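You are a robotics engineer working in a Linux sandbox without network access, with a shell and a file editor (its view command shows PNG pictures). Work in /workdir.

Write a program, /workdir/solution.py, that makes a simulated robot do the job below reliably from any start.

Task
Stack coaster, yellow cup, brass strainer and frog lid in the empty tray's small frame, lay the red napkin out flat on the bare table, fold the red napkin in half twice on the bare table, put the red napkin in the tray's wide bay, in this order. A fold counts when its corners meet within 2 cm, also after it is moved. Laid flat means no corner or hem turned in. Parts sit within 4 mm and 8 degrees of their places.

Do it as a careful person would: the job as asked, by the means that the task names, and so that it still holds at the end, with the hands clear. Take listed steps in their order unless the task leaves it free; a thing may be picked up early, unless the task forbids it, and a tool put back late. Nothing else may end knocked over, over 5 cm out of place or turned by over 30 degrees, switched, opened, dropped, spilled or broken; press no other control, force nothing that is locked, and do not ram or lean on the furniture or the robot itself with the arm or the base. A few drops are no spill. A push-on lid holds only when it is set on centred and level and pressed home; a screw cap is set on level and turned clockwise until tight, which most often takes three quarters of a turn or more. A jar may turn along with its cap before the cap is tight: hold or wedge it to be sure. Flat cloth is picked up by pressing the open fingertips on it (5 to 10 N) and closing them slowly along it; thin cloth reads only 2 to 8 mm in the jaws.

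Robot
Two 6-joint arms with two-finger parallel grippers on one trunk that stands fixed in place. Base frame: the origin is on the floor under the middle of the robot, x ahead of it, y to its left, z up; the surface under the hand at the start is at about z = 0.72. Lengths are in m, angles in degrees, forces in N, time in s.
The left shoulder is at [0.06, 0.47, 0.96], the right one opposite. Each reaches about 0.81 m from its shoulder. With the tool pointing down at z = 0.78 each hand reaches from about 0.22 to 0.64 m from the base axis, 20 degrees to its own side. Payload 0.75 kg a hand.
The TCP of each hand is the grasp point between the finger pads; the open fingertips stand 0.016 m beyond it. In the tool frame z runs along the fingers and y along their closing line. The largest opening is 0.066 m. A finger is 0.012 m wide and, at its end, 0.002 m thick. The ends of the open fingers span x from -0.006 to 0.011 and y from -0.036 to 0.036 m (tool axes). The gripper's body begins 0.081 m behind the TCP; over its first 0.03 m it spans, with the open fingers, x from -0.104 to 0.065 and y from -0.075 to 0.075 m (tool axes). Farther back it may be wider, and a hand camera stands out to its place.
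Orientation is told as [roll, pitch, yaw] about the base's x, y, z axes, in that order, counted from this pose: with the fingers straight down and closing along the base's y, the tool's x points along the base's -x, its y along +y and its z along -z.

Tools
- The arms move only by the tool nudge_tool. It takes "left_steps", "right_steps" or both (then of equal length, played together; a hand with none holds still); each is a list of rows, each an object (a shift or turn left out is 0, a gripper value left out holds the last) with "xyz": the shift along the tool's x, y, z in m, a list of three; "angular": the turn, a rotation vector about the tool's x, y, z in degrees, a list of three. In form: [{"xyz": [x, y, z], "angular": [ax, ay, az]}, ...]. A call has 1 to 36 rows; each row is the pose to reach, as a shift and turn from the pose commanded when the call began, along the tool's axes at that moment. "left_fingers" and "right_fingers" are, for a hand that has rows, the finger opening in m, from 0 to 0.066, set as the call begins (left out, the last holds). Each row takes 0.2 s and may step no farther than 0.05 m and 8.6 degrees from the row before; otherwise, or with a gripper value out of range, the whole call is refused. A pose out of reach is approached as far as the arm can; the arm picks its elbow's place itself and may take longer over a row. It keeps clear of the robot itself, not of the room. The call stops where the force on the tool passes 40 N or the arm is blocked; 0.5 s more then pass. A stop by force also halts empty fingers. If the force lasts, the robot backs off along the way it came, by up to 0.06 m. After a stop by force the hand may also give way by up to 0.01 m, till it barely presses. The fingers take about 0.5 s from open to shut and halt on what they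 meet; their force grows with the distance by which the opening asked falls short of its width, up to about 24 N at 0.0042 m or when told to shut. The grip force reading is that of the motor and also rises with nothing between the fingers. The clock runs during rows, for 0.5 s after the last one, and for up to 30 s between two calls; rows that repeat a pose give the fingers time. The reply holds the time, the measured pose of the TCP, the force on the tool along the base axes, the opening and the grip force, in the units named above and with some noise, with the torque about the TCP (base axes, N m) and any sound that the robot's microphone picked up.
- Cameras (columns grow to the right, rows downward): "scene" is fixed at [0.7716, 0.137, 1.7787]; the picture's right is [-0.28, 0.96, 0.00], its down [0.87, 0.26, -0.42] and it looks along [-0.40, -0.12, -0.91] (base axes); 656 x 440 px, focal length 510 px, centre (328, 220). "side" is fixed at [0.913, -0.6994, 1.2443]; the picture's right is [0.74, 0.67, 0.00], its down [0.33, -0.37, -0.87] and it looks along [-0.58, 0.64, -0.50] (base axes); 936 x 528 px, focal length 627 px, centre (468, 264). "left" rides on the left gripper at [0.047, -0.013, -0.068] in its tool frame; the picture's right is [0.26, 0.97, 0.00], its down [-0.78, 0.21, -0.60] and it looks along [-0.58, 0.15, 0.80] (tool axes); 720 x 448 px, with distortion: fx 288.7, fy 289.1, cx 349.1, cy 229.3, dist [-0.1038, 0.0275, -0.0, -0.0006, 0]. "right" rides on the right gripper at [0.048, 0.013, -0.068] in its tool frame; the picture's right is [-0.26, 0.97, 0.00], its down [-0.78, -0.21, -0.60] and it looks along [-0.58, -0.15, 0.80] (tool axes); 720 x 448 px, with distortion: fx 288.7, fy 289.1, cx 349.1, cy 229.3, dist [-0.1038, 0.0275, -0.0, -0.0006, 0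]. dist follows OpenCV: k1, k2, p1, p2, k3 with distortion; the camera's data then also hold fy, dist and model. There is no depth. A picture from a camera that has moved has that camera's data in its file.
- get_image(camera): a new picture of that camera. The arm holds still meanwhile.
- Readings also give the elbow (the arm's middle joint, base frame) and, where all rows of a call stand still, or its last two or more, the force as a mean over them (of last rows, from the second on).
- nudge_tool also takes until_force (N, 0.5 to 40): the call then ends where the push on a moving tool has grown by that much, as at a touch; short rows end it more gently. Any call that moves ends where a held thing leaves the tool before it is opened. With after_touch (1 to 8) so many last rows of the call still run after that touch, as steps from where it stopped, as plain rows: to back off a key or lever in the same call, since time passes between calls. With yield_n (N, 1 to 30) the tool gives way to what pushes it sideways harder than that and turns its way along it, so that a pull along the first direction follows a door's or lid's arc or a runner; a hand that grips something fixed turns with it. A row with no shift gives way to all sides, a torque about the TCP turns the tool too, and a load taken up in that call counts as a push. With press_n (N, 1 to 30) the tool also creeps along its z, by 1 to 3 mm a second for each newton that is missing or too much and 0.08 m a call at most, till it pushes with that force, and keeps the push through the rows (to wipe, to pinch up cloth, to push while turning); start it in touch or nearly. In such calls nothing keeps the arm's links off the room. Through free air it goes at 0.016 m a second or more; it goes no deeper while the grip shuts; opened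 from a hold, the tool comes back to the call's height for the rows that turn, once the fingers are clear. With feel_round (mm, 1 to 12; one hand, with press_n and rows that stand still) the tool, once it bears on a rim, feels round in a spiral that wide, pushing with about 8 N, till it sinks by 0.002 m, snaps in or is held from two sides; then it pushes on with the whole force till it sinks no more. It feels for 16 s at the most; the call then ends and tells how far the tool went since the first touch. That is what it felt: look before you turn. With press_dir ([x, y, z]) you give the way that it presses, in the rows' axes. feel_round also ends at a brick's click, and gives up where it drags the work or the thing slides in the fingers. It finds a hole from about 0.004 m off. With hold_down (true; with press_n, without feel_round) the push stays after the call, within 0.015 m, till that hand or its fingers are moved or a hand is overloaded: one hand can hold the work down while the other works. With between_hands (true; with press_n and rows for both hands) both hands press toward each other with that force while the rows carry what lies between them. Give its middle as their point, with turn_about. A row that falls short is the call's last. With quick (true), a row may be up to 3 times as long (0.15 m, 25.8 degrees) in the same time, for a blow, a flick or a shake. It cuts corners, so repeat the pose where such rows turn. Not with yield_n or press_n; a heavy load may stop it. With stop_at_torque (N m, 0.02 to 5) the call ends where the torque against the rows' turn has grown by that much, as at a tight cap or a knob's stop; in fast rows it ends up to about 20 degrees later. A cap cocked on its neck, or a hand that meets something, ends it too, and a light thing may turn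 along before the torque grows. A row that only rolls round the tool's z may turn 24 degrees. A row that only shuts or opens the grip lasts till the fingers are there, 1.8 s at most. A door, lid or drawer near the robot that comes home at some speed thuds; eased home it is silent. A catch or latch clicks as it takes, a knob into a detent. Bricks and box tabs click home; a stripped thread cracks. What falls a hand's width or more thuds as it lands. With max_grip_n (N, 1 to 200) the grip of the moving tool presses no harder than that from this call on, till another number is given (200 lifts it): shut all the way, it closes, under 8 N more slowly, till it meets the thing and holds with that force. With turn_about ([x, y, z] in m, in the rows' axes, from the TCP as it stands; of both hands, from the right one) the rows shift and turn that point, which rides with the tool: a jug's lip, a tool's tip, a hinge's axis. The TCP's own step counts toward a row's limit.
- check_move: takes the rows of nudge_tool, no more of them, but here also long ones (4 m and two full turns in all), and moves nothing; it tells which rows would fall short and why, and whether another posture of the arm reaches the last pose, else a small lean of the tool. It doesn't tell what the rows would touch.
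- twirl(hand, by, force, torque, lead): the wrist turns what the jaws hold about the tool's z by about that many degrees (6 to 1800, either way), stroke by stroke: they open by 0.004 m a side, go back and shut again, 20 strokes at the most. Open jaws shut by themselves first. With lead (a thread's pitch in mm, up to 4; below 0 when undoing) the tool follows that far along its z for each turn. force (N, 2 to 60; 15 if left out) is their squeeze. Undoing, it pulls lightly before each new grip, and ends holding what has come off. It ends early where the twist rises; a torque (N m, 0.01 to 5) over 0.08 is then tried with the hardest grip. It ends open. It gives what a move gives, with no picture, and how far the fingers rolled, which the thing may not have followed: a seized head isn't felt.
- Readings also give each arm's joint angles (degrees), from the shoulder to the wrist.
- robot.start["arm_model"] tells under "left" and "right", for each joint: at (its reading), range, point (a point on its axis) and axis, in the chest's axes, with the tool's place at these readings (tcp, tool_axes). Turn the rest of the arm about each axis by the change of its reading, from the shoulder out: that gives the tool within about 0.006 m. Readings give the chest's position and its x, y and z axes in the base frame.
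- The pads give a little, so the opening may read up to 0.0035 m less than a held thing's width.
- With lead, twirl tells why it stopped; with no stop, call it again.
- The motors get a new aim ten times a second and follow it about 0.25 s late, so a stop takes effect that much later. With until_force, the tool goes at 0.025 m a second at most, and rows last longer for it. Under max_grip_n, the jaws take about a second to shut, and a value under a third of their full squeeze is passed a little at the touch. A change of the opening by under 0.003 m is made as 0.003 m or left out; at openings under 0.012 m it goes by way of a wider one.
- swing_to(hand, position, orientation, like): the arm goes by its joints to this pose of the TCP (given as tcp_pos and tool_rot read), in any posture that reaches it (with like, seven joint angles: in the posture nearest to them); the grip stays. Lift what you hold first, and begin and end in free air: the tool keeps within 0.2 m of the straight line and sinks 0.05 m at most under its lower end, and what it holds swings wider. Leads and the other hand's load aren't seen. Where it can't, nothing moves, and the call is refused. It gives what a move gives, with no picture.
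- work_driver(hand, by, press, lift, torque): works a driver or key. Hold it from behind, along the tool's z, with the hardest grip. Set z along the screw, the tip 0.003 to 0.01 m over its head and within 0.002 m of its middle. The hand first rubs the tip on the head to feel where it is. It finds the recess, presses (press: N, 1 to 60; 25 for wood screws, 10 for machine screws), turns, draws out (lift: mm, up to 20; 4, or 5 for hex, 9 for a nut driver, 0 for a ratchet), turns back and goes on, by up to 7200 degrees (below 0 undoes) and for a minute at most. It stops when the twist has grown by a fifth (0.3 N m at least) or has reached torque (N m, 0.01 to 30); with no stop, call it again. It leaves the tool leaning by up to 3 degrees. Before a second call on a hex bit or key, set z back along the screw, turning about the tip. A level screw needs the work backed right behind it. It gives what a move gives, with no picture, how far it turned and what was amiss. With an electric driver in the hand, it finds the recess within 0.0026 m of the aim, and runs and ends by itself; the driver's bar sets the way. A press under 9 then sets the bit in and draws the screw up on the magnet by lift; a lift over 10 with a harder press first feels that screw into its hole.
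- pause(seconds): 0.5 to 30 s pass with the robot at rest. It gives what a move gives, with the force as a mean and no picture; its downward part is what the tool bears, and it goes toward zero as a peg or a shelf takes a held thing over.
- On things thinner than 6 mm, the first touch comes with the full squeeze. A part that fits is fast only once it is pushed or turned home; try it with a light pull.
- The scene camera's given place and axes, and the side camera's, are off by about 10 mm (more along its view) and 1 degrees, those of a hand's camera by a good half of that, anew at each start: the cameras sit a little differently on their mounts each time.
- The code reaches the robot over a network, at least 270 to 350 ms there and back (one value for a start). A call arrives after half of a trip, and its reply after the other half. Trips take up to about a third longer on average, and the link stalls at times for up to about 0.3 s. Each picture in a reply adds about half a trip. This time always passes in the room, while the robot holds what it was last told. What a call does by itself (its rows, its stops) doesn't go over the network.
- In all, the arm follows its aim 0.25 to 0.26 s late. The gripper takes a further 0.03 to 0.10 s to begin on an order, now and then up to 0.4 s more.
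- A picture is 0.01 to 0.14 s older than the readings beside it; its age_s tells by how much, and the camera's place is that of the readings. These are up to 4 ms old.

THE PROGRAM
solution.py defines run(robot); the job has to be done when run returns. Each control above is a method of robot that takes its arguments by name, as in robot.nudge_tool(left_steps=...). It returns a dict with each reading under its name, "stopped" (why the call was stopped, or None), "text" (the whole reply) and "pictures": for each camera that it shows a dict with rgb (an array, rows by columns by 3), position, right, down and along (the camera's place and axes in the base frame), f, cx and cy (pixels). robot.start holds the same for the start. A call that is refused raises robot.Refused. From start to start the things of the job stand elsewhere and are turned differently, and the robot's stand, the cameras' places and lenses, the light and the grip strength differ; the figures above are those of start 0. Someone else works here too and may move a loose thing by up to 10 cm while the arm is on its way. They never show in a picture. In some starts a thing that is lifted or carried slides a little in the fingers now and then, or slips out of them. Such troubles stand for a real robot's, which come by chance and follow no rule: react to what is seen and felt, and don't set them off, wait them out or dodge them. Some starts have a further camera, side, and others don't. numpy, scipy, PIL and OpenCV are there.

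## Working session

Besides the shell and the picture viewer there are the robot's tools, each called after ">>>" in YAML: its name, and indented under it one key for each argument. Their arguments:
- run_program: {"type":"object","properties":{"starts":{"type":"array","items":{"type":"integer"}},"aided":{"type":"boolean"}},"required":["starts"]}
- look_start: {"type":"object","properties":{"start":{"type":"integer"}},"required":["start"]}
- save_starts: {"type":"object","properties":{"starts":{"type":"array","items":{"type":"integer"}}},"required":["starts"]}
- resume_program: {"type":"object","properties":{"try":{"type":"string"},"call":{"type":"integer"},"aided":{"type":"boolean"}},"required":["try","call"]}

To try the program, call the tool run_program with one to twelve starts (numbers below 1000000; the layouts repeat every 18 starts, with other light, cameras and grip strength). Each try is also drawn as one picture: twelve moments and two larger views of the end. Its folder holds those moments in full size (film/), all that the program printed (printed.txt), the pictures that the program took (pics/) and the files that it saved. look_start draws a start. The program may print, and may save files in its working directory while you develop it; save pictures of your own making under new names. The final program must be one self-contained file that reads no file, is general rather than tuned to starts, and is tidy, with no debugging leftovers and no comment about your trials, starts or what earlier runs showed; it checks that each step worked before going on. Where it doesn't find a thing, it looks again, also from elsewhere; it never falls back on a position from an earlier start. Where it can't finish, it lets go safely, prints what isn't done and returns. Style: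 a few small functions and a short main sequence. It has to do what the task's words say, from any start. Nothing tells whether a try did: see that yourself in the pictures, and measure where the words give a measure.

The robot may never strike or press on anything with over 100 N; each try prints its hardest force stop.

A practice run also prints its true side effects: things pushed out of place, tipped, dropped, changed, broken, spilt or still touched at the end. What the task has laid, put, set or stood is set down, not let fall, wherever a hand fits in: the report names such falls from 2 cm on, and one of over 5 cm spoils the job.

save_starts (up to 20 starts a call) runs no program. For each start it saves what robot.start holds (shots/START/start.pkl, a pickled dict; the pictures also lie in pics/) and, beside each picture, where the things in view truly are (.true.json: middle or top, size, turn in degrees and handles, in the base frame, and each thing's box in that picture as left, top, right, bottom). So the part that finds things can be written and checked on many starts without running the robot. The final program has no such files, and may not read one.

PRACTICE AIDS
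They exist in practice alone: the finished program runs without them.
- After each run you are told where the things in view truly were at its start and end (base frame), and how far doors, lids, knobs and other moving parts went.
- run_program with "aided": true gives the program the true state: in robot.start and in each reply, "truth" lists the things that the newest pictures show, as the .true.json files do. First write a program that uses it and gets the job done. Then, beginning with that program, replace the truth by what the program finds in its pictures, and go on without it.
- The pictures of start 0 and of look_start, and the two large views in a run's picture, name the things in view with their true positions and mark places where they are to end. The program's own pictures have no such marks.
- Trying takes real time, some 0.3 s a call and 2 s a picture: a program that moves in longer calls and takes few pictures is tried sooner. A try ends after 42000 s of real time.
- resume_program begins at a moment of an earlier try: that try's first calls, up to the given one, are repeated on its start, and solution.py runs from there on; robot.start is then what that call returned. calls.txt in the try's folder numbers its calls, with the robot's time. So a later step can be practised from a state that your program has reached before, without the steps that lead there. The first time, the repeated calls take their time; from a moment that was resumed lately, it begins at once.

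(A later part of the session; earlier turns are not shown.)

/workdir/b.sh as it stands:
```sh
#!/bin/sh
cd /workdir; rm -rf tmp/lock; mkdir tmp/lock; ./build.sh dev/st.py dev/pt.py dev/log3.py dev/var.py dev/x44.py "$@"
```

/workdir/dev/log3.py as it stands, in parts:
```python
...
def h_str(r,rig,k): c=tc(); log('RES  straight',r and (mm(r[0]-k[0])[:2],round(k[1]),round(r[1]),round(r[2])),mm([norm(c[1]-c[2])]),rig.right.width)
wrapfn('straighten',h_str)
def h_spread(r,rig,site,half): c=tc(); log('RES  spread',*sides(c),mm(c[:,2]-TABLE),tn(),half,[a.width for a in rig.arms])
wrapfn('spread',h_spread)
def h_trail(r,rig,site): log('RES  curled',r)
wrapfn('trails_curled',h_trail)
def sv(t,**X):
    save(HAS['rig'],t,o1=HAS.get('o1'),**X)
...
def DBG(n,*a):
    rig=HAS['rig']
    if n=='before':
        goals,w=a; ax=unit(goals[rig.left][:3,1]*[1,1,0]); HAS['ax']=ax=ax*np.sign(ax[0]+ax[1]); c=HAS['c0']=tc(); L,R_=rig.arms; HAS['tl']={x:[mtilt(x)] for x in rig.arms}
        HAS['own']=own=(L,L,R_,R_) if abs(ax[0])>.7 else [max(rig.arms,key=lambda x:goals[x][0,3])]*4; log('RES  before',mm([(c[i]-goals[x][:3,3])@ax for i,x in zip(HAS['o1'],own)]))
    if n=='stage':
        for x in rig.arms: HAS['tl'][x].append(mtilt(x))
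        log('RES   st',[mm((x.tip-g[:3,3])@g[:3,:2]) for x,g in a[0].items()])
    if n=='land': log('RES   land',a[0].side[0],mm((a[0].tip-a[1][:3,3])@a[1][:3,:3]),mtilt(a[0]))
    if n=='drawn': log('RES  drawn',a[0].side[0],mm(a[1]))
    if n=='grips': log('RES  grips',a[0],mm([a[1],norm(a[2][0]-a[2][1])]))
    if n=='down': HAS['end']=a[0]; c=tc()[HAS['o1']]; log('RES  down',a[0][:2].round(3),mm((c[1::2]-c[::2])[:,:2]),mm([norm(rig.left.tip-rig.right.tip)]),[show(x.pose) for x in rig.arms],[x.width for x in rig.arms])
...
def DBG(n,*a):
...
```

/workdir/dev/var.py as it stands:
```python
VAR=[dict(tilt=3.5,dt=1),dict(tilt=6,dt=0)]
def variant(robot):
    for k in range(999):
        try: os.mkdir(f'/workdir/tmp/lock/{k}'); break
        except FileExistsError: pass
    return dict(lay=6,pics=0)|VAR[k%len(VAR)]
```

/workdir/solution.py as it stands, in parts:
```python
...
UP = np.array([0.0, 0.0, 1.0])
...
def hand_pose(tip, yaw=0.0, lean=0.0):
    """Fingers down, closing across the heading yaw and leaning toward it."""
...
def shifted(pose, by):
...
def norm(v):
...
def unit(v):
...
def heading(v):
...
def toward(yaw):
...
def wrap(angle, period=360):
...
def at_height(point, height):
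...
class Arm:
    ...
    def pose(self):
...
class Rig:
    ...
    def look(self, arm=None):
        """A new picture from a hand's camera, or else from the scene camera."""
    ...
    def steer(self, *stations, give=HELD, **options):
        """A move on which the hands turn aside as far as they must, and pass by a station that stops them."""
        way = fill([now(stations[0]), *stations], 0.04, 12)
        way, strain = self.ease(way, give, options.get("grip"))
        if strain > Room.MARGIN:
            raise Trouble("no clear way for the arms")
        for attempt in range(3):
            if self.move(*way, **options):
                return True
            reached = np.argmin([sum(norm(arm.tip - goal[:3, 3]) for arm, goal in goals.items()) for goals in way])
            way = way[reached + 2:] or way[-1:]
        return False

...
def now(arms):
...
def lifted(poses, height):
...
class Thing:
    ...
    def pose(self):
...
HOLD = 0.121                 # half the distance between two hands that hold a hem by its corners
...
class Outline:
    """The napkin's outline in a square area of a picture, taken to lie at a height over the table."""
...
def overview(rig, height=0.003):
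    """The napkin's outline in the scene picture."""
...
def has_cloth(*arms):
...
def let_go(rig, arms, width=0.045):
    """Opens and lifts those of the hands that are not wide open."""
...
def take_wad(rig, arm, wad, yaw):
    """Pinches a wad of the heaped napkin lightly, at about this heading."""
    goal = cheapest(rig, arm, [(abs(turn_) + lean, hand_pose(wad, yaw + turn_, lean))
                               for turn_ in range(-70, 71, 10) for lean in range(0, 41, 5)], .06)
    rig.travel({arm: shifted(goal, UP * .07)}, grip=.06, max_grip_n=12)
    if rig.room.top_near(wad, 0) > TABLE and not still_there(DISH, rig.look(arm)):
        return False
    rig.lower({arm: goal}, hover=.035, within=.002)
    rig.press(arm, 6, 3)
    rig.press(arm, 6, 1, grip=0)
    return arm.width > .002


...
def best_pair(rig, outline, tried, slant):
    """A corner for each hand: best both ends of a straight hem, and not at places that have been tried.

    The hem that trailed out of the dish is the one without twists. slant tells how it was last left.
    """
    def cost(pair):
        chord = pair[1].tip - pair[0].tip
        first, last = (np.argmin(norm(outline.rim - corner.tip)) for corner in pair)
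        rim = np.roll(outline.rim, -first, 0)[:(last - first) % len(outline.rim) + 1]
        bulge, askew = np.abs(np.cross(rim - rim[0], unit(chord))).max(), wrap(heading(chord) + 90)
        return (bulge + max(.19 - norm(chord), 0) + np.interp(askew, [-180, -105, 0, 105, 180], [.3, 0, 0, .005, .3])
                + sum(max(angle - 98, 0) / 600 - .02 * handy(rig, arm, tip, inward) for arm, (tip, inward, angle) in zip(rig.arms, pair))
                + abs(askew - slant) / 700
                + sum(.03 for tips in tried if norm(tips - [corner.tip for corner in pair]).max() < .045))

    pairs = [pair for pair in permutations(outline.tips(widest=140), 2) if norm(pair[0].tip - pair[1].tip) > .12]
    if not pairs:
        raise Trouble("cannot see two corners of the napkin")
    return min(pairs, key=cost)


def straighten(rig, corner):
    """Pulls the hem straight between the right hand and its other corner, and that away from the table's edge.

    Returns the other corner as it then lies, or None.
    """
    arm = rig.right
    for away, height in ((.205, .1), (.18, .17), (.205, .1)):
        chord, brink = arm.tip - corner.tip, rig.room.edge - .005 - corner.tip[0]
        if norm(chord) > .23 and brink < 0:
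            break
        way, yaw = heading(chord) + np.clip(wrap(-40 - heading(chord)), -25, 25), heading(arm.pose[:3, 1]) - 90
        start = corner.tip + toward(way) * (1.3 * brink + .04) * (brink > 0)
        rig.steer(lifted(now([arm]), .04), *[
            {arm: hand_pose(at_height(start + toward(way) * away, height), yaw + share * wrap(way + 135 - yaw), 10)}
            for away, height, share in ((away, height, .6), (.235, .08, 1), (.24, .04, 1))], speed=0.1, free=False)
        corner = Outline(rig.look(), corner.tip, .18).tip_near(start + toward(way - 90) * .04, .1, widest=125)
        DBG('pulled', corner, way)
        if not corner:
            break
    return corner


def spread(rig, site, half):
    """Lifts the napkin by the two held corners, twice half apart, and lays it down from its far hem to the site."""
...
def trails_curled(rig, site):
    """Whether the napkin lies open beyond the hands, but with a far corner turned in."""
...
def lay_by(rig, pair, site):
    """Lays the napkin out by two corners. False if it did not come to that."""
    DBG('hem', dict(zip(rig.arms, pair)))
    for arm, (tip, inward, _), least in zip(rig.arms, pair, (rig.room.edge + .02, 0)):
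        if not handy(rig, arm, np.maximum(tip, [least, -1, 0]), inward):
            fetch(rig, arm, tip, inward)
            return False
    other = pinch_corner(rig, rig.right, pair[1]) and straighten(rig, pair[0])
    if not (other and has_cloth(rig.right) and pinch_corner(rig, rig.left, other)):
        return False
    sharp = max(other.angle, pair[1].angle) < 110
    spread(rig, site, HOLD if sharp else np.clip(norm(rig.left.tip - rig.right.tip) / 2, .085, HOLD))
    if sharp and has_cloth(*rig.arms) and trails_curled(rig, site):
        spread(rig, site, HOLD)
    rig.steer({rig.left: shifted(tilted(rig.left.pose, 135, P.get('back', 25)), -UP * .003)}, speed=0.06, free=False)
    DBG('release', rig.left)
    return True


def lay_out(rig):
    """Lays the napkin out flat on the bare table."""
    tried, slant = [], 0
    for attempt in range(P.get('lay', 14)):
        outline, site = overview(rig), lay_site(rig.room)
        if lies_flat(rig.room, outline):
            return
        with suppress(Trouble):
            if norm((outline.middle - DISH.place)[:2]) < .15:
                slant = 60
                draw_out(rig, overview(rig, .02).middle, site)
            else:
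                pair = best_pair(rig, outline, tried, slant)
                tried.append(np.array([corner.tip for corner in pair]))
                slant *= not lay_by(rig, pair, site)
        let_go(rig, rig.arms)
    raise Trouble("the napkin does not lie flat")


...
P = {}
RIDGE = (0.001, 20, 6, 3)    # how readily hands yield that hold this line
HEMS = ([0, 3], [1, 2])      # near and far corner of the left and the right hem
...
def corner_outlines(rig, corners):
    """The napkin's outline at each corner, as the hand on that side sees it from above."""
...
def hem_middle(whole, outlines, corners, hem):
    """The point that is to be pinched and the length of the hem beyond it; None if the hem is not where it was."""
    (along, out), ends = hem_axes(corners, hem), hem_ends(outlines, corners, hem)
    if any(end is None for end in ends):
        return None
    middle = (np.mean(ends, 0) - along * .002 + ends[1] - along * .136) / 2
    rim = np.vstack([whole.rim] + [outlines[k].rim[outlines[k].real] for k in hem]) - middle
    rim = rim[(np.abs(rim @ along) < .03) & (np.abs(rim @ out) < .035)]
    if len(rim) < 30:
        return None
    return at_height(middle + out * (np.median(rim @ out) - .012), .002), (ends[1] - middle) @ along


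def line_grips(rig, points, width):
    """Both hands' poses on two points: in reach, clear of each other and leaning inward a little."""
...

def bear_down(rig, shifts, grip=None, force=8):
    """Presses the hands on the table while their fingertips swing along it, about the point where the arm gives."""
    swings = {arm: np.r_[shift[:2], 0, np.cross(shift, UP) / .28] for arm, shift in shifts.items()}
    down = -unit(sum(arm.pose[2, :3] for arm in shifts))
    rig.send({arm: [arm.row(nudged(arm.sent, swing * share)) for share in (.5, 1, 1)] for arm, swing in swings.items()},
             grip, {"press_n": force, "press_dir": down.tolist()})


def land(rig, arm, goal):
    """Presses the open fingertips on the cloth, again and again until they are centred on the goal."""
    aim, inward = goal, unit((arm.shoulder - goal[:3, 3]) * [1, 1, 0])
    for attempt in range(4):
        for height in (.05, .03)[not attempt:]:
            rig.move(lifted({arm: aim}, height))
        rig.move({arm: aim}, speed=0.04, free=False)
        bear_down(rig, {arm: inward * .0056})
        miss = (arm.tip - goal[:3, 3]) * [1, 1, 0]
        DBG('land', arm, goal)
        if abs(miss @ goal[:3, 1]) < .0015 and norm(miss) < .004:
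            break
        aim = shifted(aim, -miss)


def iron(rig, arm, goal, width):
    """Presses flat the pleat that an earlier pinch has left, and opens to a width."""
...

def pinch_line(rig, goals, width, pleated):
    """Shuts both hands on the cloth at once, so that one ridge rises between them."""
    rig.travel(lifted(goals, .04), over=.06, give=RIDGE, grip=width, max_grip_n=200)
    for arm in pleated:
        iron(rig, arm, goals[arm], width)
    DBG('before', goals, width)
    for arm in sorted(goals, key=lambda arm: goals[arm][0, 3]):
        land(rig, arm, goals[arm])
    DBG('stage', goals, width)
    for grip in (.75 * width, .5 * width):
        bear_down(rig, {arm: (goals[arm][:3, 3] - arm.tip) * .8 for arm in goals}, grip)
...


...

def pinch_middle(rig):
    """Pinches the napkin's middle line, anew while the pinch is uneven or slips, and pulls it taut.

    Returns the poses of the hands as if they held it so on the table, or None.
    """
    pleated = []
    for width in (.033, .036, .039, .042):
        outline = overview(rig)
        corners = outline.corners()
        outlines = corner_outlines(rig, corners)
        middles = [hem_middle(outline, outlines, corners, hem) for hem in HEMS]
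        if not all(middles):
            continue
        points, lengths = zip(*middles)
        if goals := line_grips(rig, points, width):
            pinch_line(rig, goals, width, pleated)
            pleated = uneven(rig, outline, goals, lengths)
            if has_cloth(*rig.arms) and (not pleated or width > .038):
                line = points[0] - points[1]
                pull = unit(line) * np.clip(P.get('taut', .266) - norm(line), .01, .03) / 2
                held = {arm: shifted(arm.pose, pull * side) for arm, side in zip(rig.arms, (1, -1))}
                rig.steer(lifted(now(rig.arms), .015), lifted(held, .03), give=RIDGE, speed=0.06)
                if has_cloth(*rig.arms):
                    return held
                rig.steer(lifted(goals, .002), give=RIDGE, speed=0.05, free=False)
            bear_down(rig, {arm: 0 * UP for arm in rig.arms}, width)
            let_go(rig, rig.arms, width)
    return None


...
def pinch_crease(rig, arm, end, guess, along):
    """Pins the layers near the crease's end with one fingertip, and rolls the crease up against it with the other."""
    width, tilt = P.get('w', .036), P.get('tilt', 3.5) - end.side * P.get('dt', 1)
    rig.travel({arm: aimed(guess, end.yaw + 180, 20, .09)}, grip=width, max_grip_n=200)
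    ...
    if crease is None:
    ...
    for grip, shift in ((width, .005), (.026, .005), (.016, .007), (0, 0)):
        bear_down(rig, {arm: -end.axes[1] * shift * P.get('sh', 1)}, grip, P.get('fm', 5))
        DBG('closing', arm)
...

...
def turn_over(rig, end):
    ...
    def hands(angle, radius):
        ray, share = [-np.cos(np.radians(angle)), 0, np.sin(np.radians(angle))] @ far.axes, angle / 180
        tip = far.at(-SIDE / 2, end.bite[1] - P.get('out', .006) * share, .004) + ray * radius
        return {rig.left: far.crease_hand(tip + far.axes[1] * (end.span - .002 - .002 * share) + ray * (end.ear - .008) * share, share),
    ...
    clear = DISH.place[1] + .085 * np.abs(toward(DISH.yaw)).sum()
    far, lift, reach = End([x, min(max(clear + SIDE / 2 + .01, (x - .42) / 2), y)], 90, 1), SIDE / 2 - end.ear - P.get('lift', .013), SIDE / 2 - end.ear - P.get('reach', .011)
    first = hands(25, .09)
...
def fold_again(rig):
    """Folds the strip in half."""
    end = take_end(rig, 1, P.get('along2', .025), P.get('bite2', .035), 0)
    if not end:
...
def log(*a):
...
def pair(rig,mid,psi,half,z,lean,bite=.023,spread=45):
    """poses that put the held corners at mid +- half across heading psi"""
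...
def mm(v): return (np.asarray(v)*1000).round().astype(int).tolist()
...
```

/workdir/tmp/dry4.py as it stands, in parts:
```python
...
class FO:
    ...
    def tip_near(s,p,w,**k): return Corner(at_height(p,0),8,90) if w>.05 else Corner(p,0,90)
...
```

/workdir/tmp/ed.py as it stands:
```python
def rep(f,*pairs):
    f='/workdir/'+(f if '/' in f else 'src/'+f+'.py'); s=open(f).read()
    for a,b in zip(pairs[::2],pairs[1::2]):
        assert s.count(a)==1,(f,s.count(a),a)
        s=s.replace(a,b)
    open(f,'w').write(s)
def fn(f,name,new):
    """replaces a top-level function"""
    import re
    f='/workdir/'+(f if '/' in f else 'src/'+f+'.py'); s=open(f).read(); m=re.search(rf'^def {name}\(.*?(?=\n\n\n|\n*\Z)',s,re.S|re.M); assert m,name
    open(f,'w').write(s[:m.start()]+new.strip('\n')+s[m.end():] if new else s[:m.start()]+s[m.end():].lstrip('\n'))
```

View /workdir/tmp/v.png

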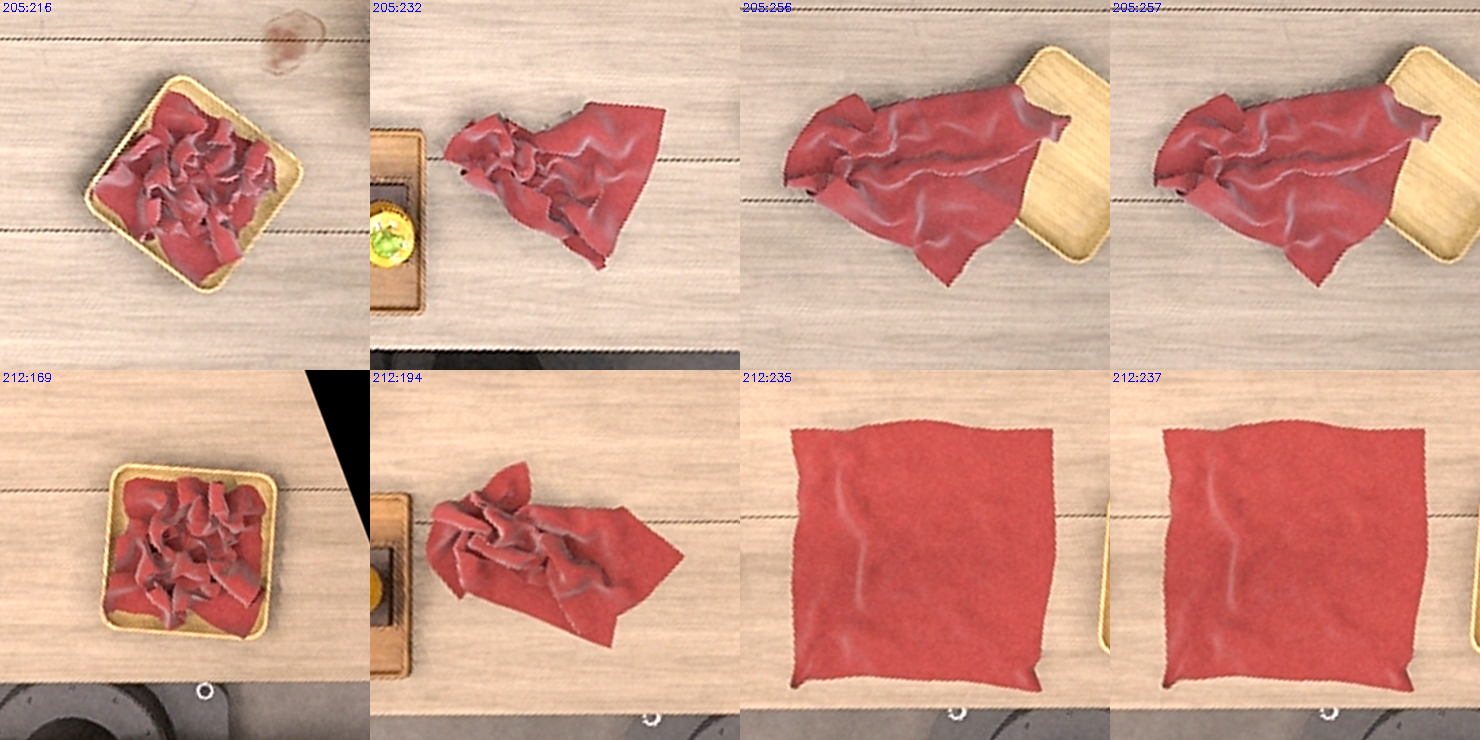

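```bash
cd /workdir; for f in $(grep -l "curled True" runs/21[3-8]*/dev.txt); do echo $f; grep -E "^RES" $f | grep -E "spread|curled" | grep -B1 -A1 "curled True" | cut -c1-100; done
```

```text
runs/213_start126/dev.txt
RES  spread [265. 219. 262. 247.] [349. 354.] [1, 1, 9, 16] (0.75, 0.756) 0.121 [0.0017, 0.0016]
RES  curled True
RES  spread [271. 209. 262. 251.] [350. 354.] [1, 1, 7, 12] (0.74, 0.754) 0.121 [0.0017, 0.0016]
runs/213_start128/dev.txt
RES  spread [261. 255. 278. 185.] [343. 349.] [7, 26, 1, 5] (0.75, 0.756) 0.121 [0.002, 0.0014]
RES  curled True
RES  spread [263. 254. 278. 187.] [347. 348.] [9, 24, 1, 6] (0.76, 0.757) 0.121 [0.002, 0.0014]
RES  spread [258. 256. 278. 215.] [361. 351.] [23, 20, 1, 6] (0.78, 0.751) 0.121 [0.0022, 0.0018]
RES  curled True
RES  spread [259. 255. 279. 230.] [368. 355.] [18, 19, 1, 5] (0.8, 0.749) 0.121 [0.0022, 0.0018]
runs/213_start130/dev.txt
RES  spread [230. 250. 274. 210.] [345. 335.] [25, 0, 6, 2] (0.82, 0.756) 0.121 [0.0022, 0.0016]
RES  curled True
RES  spread [233. 258. 272. 226.] [355. 343.] [26, 0, 5, 2] (0.84, 0.755) 0.121 [0.0022, 0.0016]
--
RES  spread [245. 235. 233. 220.] [347. 312.] [1, 1, 12, 12] (0.78, 0.757) 0.121 [0.0016, 0.0018]
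RES  curled True
RES  spread [258. 240. 233. 247.] [368. 322.] [2, 1, 11, 9] (0.83, 0.755) 0.121 [0.0016, 0.0018]
runs/213_start137/dev.txt
RES  spread [184. 183. 256. 242.] [350. 233.] [34, 1, 1, 21] (0.81, 0.754) 0.121 [0.0015, 0.0021]
RES  curled True
RES  spread [244. 278. 265. 246.] [354. 375.] [31, 1, 1, 16] (0.9, 0.751) 0.121 [0.0015, 0.0021]
runs/213_start142/dev.txt
RES  spread [275. 262. 244. 267.] [381. 360.] [5, 11, 12, 22] (0.9, 0.742) 0.121 [0.0013, 0.0019]
RES  curled True
RES  spread [275. 265. 244. 261.] [382. 356.] [5, 10, 8, 28] (0.9, 0.748) 0.121 [0.0013, 0.0019]
RES  spread [253. 259. 263. 252.] [373. 353.] [23, 20, 6, 25] (0.9, 0.746) 0.121 [0.0015, 0.0013]
RES  curled True
RES  spread [258. 258. 263. 254.] [376. 354.] [22, 15, 7, 24] (0.92, 0.744) 0.121 [0.0015, 0.0013]
RES  spread [224. 243. 265. 229.] [349. 330.] [24, 1, 3, 24] (0.83, 0.755) 0.121 [0.0017, 0.0017]
RES  curled True
RES  spread [248. 242. 266. 243.] [368. 338.] [18, 1, 2, 25] (0.85, 0.748) 0.121 [0.0017, 0.0017]
runs/214_start132/dev.txt
RES  spread [265. 256. 247. 267.] [386. 344.] [6, 4, 10, 20] (0.83, 0.742) 0.121 [0.0015, 0.0022]
RES  curled True
RES  spread [266. 258. 248. 270.] [388. 347.] [5, 3, 7, 27] (0.87, 0.747) 0.121 [0.0015, 0.0022]
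runs/214_start149/dev.txt
RES  spread [264. 258. 251. 259.] [382. 347.] [6, 10, 22, 20] (0.92, 0.742) 0.121 [0.0017, 0.0014]
RES  curled True
RES  spread [263. 260. 253. 263.] [383. 351.] [6, 8, 17, 20] (0.93, 0.74) 0.121 [0.0017, 0.0014]
runs/216_start176/dev.txt
RES  spread [264. 219. 268. 260.] [361. 354.] [18, 5, 13, 3] (0.84, 0.749) 0.121 [0.0025, 0.002]
RES  curled True
RES  spread [264. 222. 269. 259.] [365. 352.] [19, 4, 13, 3] (0.83, 0.75) 0.121 [0.0026, 0.002]
runs/216_start185/dev.txt
RES  spread [237. 241. 269. 249.] [377. 325.] [6, 8, 21, 15] (0.81, 0.751) 0.121 [0.0021, 0.0015]
RES  curled True
RES  spread [247. 245. 271. 220.] [363. 332.] [1, 6, 18, 13] (0.8, 0.748) 0.121 [0.0022, 0.0015]
RES  spread [218. 241. 272. 177.] [312. 326.] [10, 8, 19, 13] (0.76, 0.746) 0.121 [0.0024, 0.0016]
RES  curled True
RES  spread [217. 241. 272. 174.] [308. 326.] [11, 8, 19, 13] (0.76, 0.746) 0.121 [0.0024, 0.0015]
RES  spread [222. 245. 267. 183.] [316. 329.] [7, 6, 19, 12] (0.77, 0.745) 0.121 [0.0022, 0.0019]
RES  curled True
RES  spread [222. 246. 266. 184.] [316. 330.] [7, 7, 17, 12] (0.77, 0.745) 0.121 [0.0022, 0.0019]
runs/217_start196/dev.txt
RES  spread [259. 261. 240. 248.] [386. 323.] [7, 27, 17, 27] (0.92, 0.747) 0.121 [0.0017, 0.0014]
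RES  curled True
RES  spread [259. 262. 244. 251.] [388. 328.] [6, 25, 16, 29] (0.92, 0.749) 0.121 [0.0017, 0.0014]
runs/218_start201/dev.txt
RES  spread [262. 257. 257. 264.] [386. 348.] [4, 12, 22, 9] (0.89, 0.742) 0.121 [0.0018, 0.0018]
RES  curled True
RES  spread [263. 258. 256. 266.] [387. 350.] [3, 13, 22, 9] (0.9, 0.742) 0.121 [0.0018, 0.0018]
```

```bash
cd /workdir/tmp; cat > e219.py <<'EOF'
from ed import *
fn('g_lay','straighten','''
def straighten(rig, corner):
    """Pulls the hem straight between the right hand and its other corner, and returns that as it then lies."""
    chord, arm = rig.right.tip - corner.tip, rig.right
    if norm(chord) > .23:
        return corner
    way, yaw = heading(chord) + np.clip(wrap(-40 - heading(chord)), -25, 25), heading(arm.pose[:3, 1]) - 90
    rig.steer(lifted(now([arm]), .04), *[
        {arm: hand_pose(at_height(corner.tip + toward(way) * away, height), yaw + share * wrap(way + 135 - yaw), 10)}
        for away, height, share in ((.205, .1, .6), (.235, .08, 1), (.24, .04, 1))], speed=0.1, free=False)
    corner = Outline(rig.look(), corner.tip, .18).tip_near(corner.tip + toward(way - 90) * .04, .1, widest=125)
    DBG('pulled', corner, way)
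    return corner
''')
fn('g_lay','trails_curled','')
rep('g_lay','''    if sharp and has_cloth(*rig.arms) and trails_curled(rig, site):
        spread(rig, site, HOLD)
''','','max(.19 - norm(chord), 0)','max(.17 - norm(chord), 0) / 2','norm(pair[0].tip - pair[1].tip) > .12]','norm(pair[0].tip - pair[1].tip) > .1]',
'return arm.width > .002','return arm.width > .001','DISH.place)[:2]) < .15:','DISH.place)[:2]) < .12:')
fn('h_fold','iron',''); fn('h_fold','uneven','')
rep('h_fold','def bear_down(rig, shifts, grip=None, force=8):','def bear_down(rig, shifts, grip=None, force=8):',
'''    for attempt in range(4):
        for height in (.05, .03)''','''    for attempt in range(3):
        for height in (.05, .03)''','< .0015 and norm(miss) < .004','< .002 and norm(miss) < .0045','aim = shifted(aim, -miss)','aim = shifted(aim, -.55 * miss)',
'def pinch_line(rig, goals, width, pleated):','def pinch_line(rig, goals, width):','''    for arm in pleated:
        iron(rig, arm, goals[arm], width)
''','',
'''"""The point that is to be pinched and the length of the hem beyond it; None''','''"""The point that is to be pinched on a hem; None''',
'''.002), (ends[1] - middle) @ along''','.002)')
fn('h_fold','pinch_middle','''
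def pinch_middle(rig):
    """Pinches the napkin's middle line, anew if it slips, and pulls it taut.

    Returns the poses of the hands as if they held it so on the table, or None.
    """
    for width in (.033, .036, .039, .042):
        outline = overview(rig)
        corners = outline.corners()
        outlines = corner_outlines(rig, corners)
        points = [hem_middle(outline, outlines, corners, hem) for hem in HEMS]
        if any(point is None for point in points) or not (goals := line_grips(rig, points, width)):
            continue
        pinch_line(rig, goals, width)
        if has_cloth(*rig.arms):
            line = points[0] - points[1]
            pull = unit(line) * np.clip(P.get('taut', .266) - norm(line), .01, .03) / 2
            held = {arm: shifted(arm.pose, pull * side) for arm, side in zip(rig.arms, (1, -1))}
            rig.steer(lifted(now(rig.arms), .015), lifted(held, .03), give=RIDGE, speed=0.06)
            DBG('trial')
            if has_cloth(*rig.arms):
                return held
            rig.steer(lifted(goals, .002), give=RIDGE, speed=0.05, free=False)
        bear_down(rig, {arm: 0 * UP for arm in rig.arms}, width)
        let_go(rig, rig.arms, width)
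    return None
''')
rep('h_turn',"* P.get('sh', 1)}","* P.get('sh', 0) * (end.side < 0)}","P.get('tilt', 3.5) - end.side * P.get('dt', 1)","P.get('tilt', 6) if end.side < 0 else 6",
"P.get('bite2', .035)","P.get('bite2', .029)","P.get('out', .006)","P.get('out', .009)","P.get('reach', .011)","P.get('reach', .009)","P.get('lift', .013)","P.get('lift', .012)")
rep('dev/log3.py',"    if n=='drawn': log('RES  drawn',a[0].side[0],mm(a[1]))","    if n=='trial': log('RES  trial',[x.width for x in rig.arms])","def h_trail(r,rig,site): log('RES  curled',r)\nwrapfn('trails_curled',h_trail)\n","")
EOF
python3 e219.py; cd ..; sed -i '1s/.*/VAR=[dict(),dict(sh=.5,tilt=5,taut=.258)]/' dev/var.py; ./b.sh; python3 -m pyflakes solution.py 2>/dev/null | head; timeout 300 python3 tmp/dry4.py 0; timeout 300 python3 tmp/dry3.py 0
```

```text
2195 solution.py
0 [ 0.292 -0.011] | pres 11/53/73 hd-252 t10>108 | pull 11/54/73 hd-265 t10>95 | pres 36/56/103 hd8 t30>8 | rele 42/24/103 hd-45 t15>135 | True
0 [0.33  0.027] | pin hd-90 t21>-74 | sli hd-26 t58>96 | sli | sli | no clear way for the arms104/31/57 S9
```

```bash
cd /workdir && ls src && wc -l src/* && cat src/a_base.py src/b1_room.py
```

```text
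a_base.py
b1_room.py
b2_robot.py
c_vision.py
d_survey.py
e_stack.py
f_cloth.py
g_lay.py
h_fold.py
h_turn.py
i_main.py
  109 src/a_base.py
   90 src/b1_room.py
  261 src/b2_robot.py
  274 src/c_vision.py
  176 src/d_survey.py
  207 src/e_stack.py
  163 src/f_cloth.py
  158 src/g_lay.py
  186 src/h_fold.py
  227 src/h_turn.py
   29 src/i_main.py
 1880 total
"""Stacks a guest tea set in its tray, then lays out, folds and stows the napkin.

The scene camera finds things and checks each step; the hand cameras calibrate the arms
and measure close up. A hand's pose is that of the point between its fingertips.
Lengths are in metres and angles in degrees unless a comment says otherwise.
"""
import copy
from collections import namedtuple
from contextlib import suppress
from functools import partial
from itertools import permutations, product, takewhile

import cv2
import numpy as np
from scipy import ndimage
from scipy.optimize import least_squares
from scipy.spatial.transform import Rotation

TABLE = 0.72                 # height of the table top
TIP = 0.016                  # fingertips beyond the TCP
OPEN = 0.066                 # largest finger opening
UP = np.array([0.0, 0.0, 1.0])


class Trouble(Exception):
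    """A step that could not be done."""


# ---------------------------------------------------------------- geometry

def turn(vector):
    """Rotation matrix of a rotation vector in radians."""
    return cv2.Rodrigues(np.asarray(vector, float))[0]


def frame(rotation=np.eye(3), position=(0, 0, 0)):
    pose = np.eye(4)
    pose[:3, :3], pose[:3, 3] = rotation, position
    return pose


def level(position, yaw=0.0):
    return frame(turn(UP * np.radians(yaw)), position)


def hand_pose(tip, yaw=0.0, lean=0.0):
    """Fingers down, closing across the heading yaw and leaning toward it."""
    return level(tip, yaw) @ frame(turn([0, -np.radians(lean), 0]) @ np.diag([-1.0, 1, -1]))


def aimed(target, yaw, lean, away):
    """A hand pose at a distance from the target, which then shows clear of the fingers in its camera."""
    return hand_pose(target, yaw, lean) @ frame(position=[0.3 * away - 0.014, 0, -away])


def shifted(pose, by):
    return frame(position=by) @ pose


def nudged(pose, change):
    """The pose after a shift and a turn (radians) about its own origin."""
    return frame(turn(change[3:]) @ pose[:3, :3], pose[:3, 3] + change[:3])


def tilted(pose, yaw, tilt):
    """The hand with its fingers swung toward a heading."""
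    return nudged(pose, np.r_[0, 0, 0, -toward(yaw + 90) * np.radians(tilt)])


def apply(pose, points):
    return np.asarray(points) @ pose[:3, :3].T + pose[:3, 3]


def gap(a, b):
    """Shift and rotation vector (radians) from pose a to pose b, in base axes."""
    return b[:3, 3] - a[:3, 3], Rotation.from_matrix(b[:3, :3] @ a[:3, :3].T).as_rotvec()


def between(a, b, share):
    shift, spin = gap(a, b)
    return frame(turn(spin * share) @ a[:3, :3], a[:3, 3] + shift * share)


def norm(v):
    return np.linalg.norm(v, axis=-1)


def dot(a, b):
    return np.sum(a * b, axis=-1)


def unit(v):
    return v / (norm(v)[..., None] + 1e-12)


def heading(v):
    return np.degrees(np.arctan2(v[1], v[0]))


def toward(yaw):
    return np.array([np.cos(np.radians(yaw)), np.sin(np.radians(yaw)), 0.0])


def wrap(angle, period=360):
    return (angle + period / 2) % period - period / 2


def at_height(point, height):
    return np.array([point[0], point[1], TABLE + height])


# ---------------------------------------------------------------- keeping clear

def hand_balls():
    """Balls that enclose a hand, fingers first: x, y, z and radius in its frame, and the side it opens to."""
    fingers = [(0, side * r / 2, -back, r, side) for back, r in ((.03, .009), (.055, .015), (.08, .021))
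               for side in (-1, 1)]
    rail = [(x, y, -.11, .017, 0) for x in (-.015, .015) for y in (-.06, -.03, 0, .03, .06)]
    camera = [(x, y, -.093, .016, 0) for x in (.04, .053) for y in (-.012, .012)]
    rest = [(-.05, 0, -.125, .025, 0), (-.085, 0, -.125, .028, 0), (-.085, 0, -.15, .025, 0),
            (0, 0, -.15, .04, 0), (0, 0, -.19, .04, 0)]
    return np.array(fingers + rail + camera + rest)


class Room:
    """What the arms must keep clear of, and how far poses fail to."""

    BALLS = hand_balls()
    RADII = np.r_[BALLS[:, 3], [.04] * 5]
    MARGIN = 0.007

    def __init__(self):
        self.boxes, self.edge = {}, None
        self.put("platform", [-.04, 0, .81], [.218, .62, .05])

    def put(self, name, middle, half, yaw=0.0):
        self.boxes[name] = (level(middle, yaw), np.array(half))

    def top_near(self, point, radius):
        """The height of the tallest thing on the table within a radius of a point."""
        return max([TABLE] + [pose[2, 3] + half[2] for pose, half in self.boxes.values() if norm(
            np.maximum(np.abs((point - pose[:3, 3]) @ pose[:3, :2]) - half[:2], 0)) <= radius])

    def bare(self, points, margin):
        """Whether all points lie on the bare table, with a margin to its edge and to the things on it."""
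        return all(point[0] > self.edge + margin and self.top_near(point, margin) == TABLE for point in points)

    def arm_strain(self, arm, poses, width, stretch=0):
        """For a stack of poses: the centres of the arm's balls, and by how much each limit is passed."""
        elbow, wrist, angles = arm.posture(poses)
        local = self.BALLS[:, :3] + np.outer(self.BALLS[:, 4], [0, width / 2, 0])
        hand = np.einsum("nij,kj->nki", poses[:, :3, :3], local) + poses[:, None, :3, 3]
        balls = np.hstack([hand, wrist[:, None] + (elbow - wrist)[:, None] * np.linspace(0, 1, 5)[:, None]])
        span = norm(wrist - arm.shoulder)[:, None]
        down, aside = angles[:, 1:2] * np.cos(np.radians(angles[:, :1])), angles[:, 1:2] * np.sin(np.radians(angles[:, :1]))
        over = [span - 0.57 - stretch, 0.2 - span, (np.abs(angles[:, 1:]) - [118, 162]) / 500, (29 - down - np.hypot(aside, 10)) / 500,
                (arm.shoulder[2] + .054 - elbow[:, 2:]) / 3, (TABLE + self.MARGIN + self.RADII - balls[..., 2])[:, 6:]]
        for pose, half in self.boxes.values():
            beyond = np.abs((balls - pose[:3, 3]) @ pose[:3, :3]) - half
            over.append(self.RADII + self.MARGIN - norm(np.maximum(beyond, 0)) - np.minimum(beyond.max(-1), 0))
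        return balls, np.hstack(over)

    def strain(self, poses, widths, moving):
        """By how much the moving arms pass each limit, for stacks of poses of one or both arms."""
        parts = [self.arm_strain(arm, poses[arm], widths[arm]) for arm in poses]
        over = [part[1] for arm, part in zip(poses, parts) if arm in moving]
        if len(parts) == 2:
            apart = norm(parts[0][0][:, :, None] - parts[1][0][:, None]) - self.RADII - self.RADII[:, None]
            over.append((3 * self.MARGIN - apart.min(-1)) / 2)
        return np.maximum(np.hstack(over), 0)

    def ease(self, goals, widths, give, change=None):
        """Poses near the goals that pass no limit, the change that leads to them and the strain left.

        give tells, for each arm that may yield, how readily it does: the shift, then the turns
        about its heading, its closing line and the vertical.
        """
        scale = np.concatenate([np.r_[[g[0]] * 3, np.radians(g[1:])] for g in give.values()])
        last = np.zeros(len(scale)) if change is None else change
        change, probes = last, np.vstack([np.zeros(len(scale)), np.eye(len(scale)) * 0.01])

        def varied(changes):
            poses = {arm: np.repeat(goal[None], len(changes), 0) for arm, goal in goals.items()}
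            for arm, part in zip(give, np.split(changes * scale, len(give), 1)):
                axes = level([0, 0, 0], heading(goals[arm][:3, 1]) - 90)[:3, :3]
                tilt, spin = (Rotation.from_rotvec(part[:, 3:] * share @ axes.T) for share in ([1, 1, 0], [0, 0, 1]))
                poses[arm][:, :3, :3] = (spin * tilt).as_matrix() @ goals[arm][:3, :3]
                poses[arm][:, :3, 3] += part[:, :3]
            return poses

        for count in range(50):
            over = self.strain(varied(change + probes), widths, give) / 0.001
            slope = (over[1:] - over[0]) / 0.01
            step = np.linalg.solve(slope @ slope.T + np.eye(len(scale)), -slope @ over[0] - change + 0.5 * last)
            if norm(step) < 0.01:
                break
            change = change + step / max(1, norm(step) / (0.7 * 0.9 ** count))
        poses = varied(change[None])
        return {arm: poses[arm][0] for arm in give}, change, self.strain(poses, widths, give).max()
```

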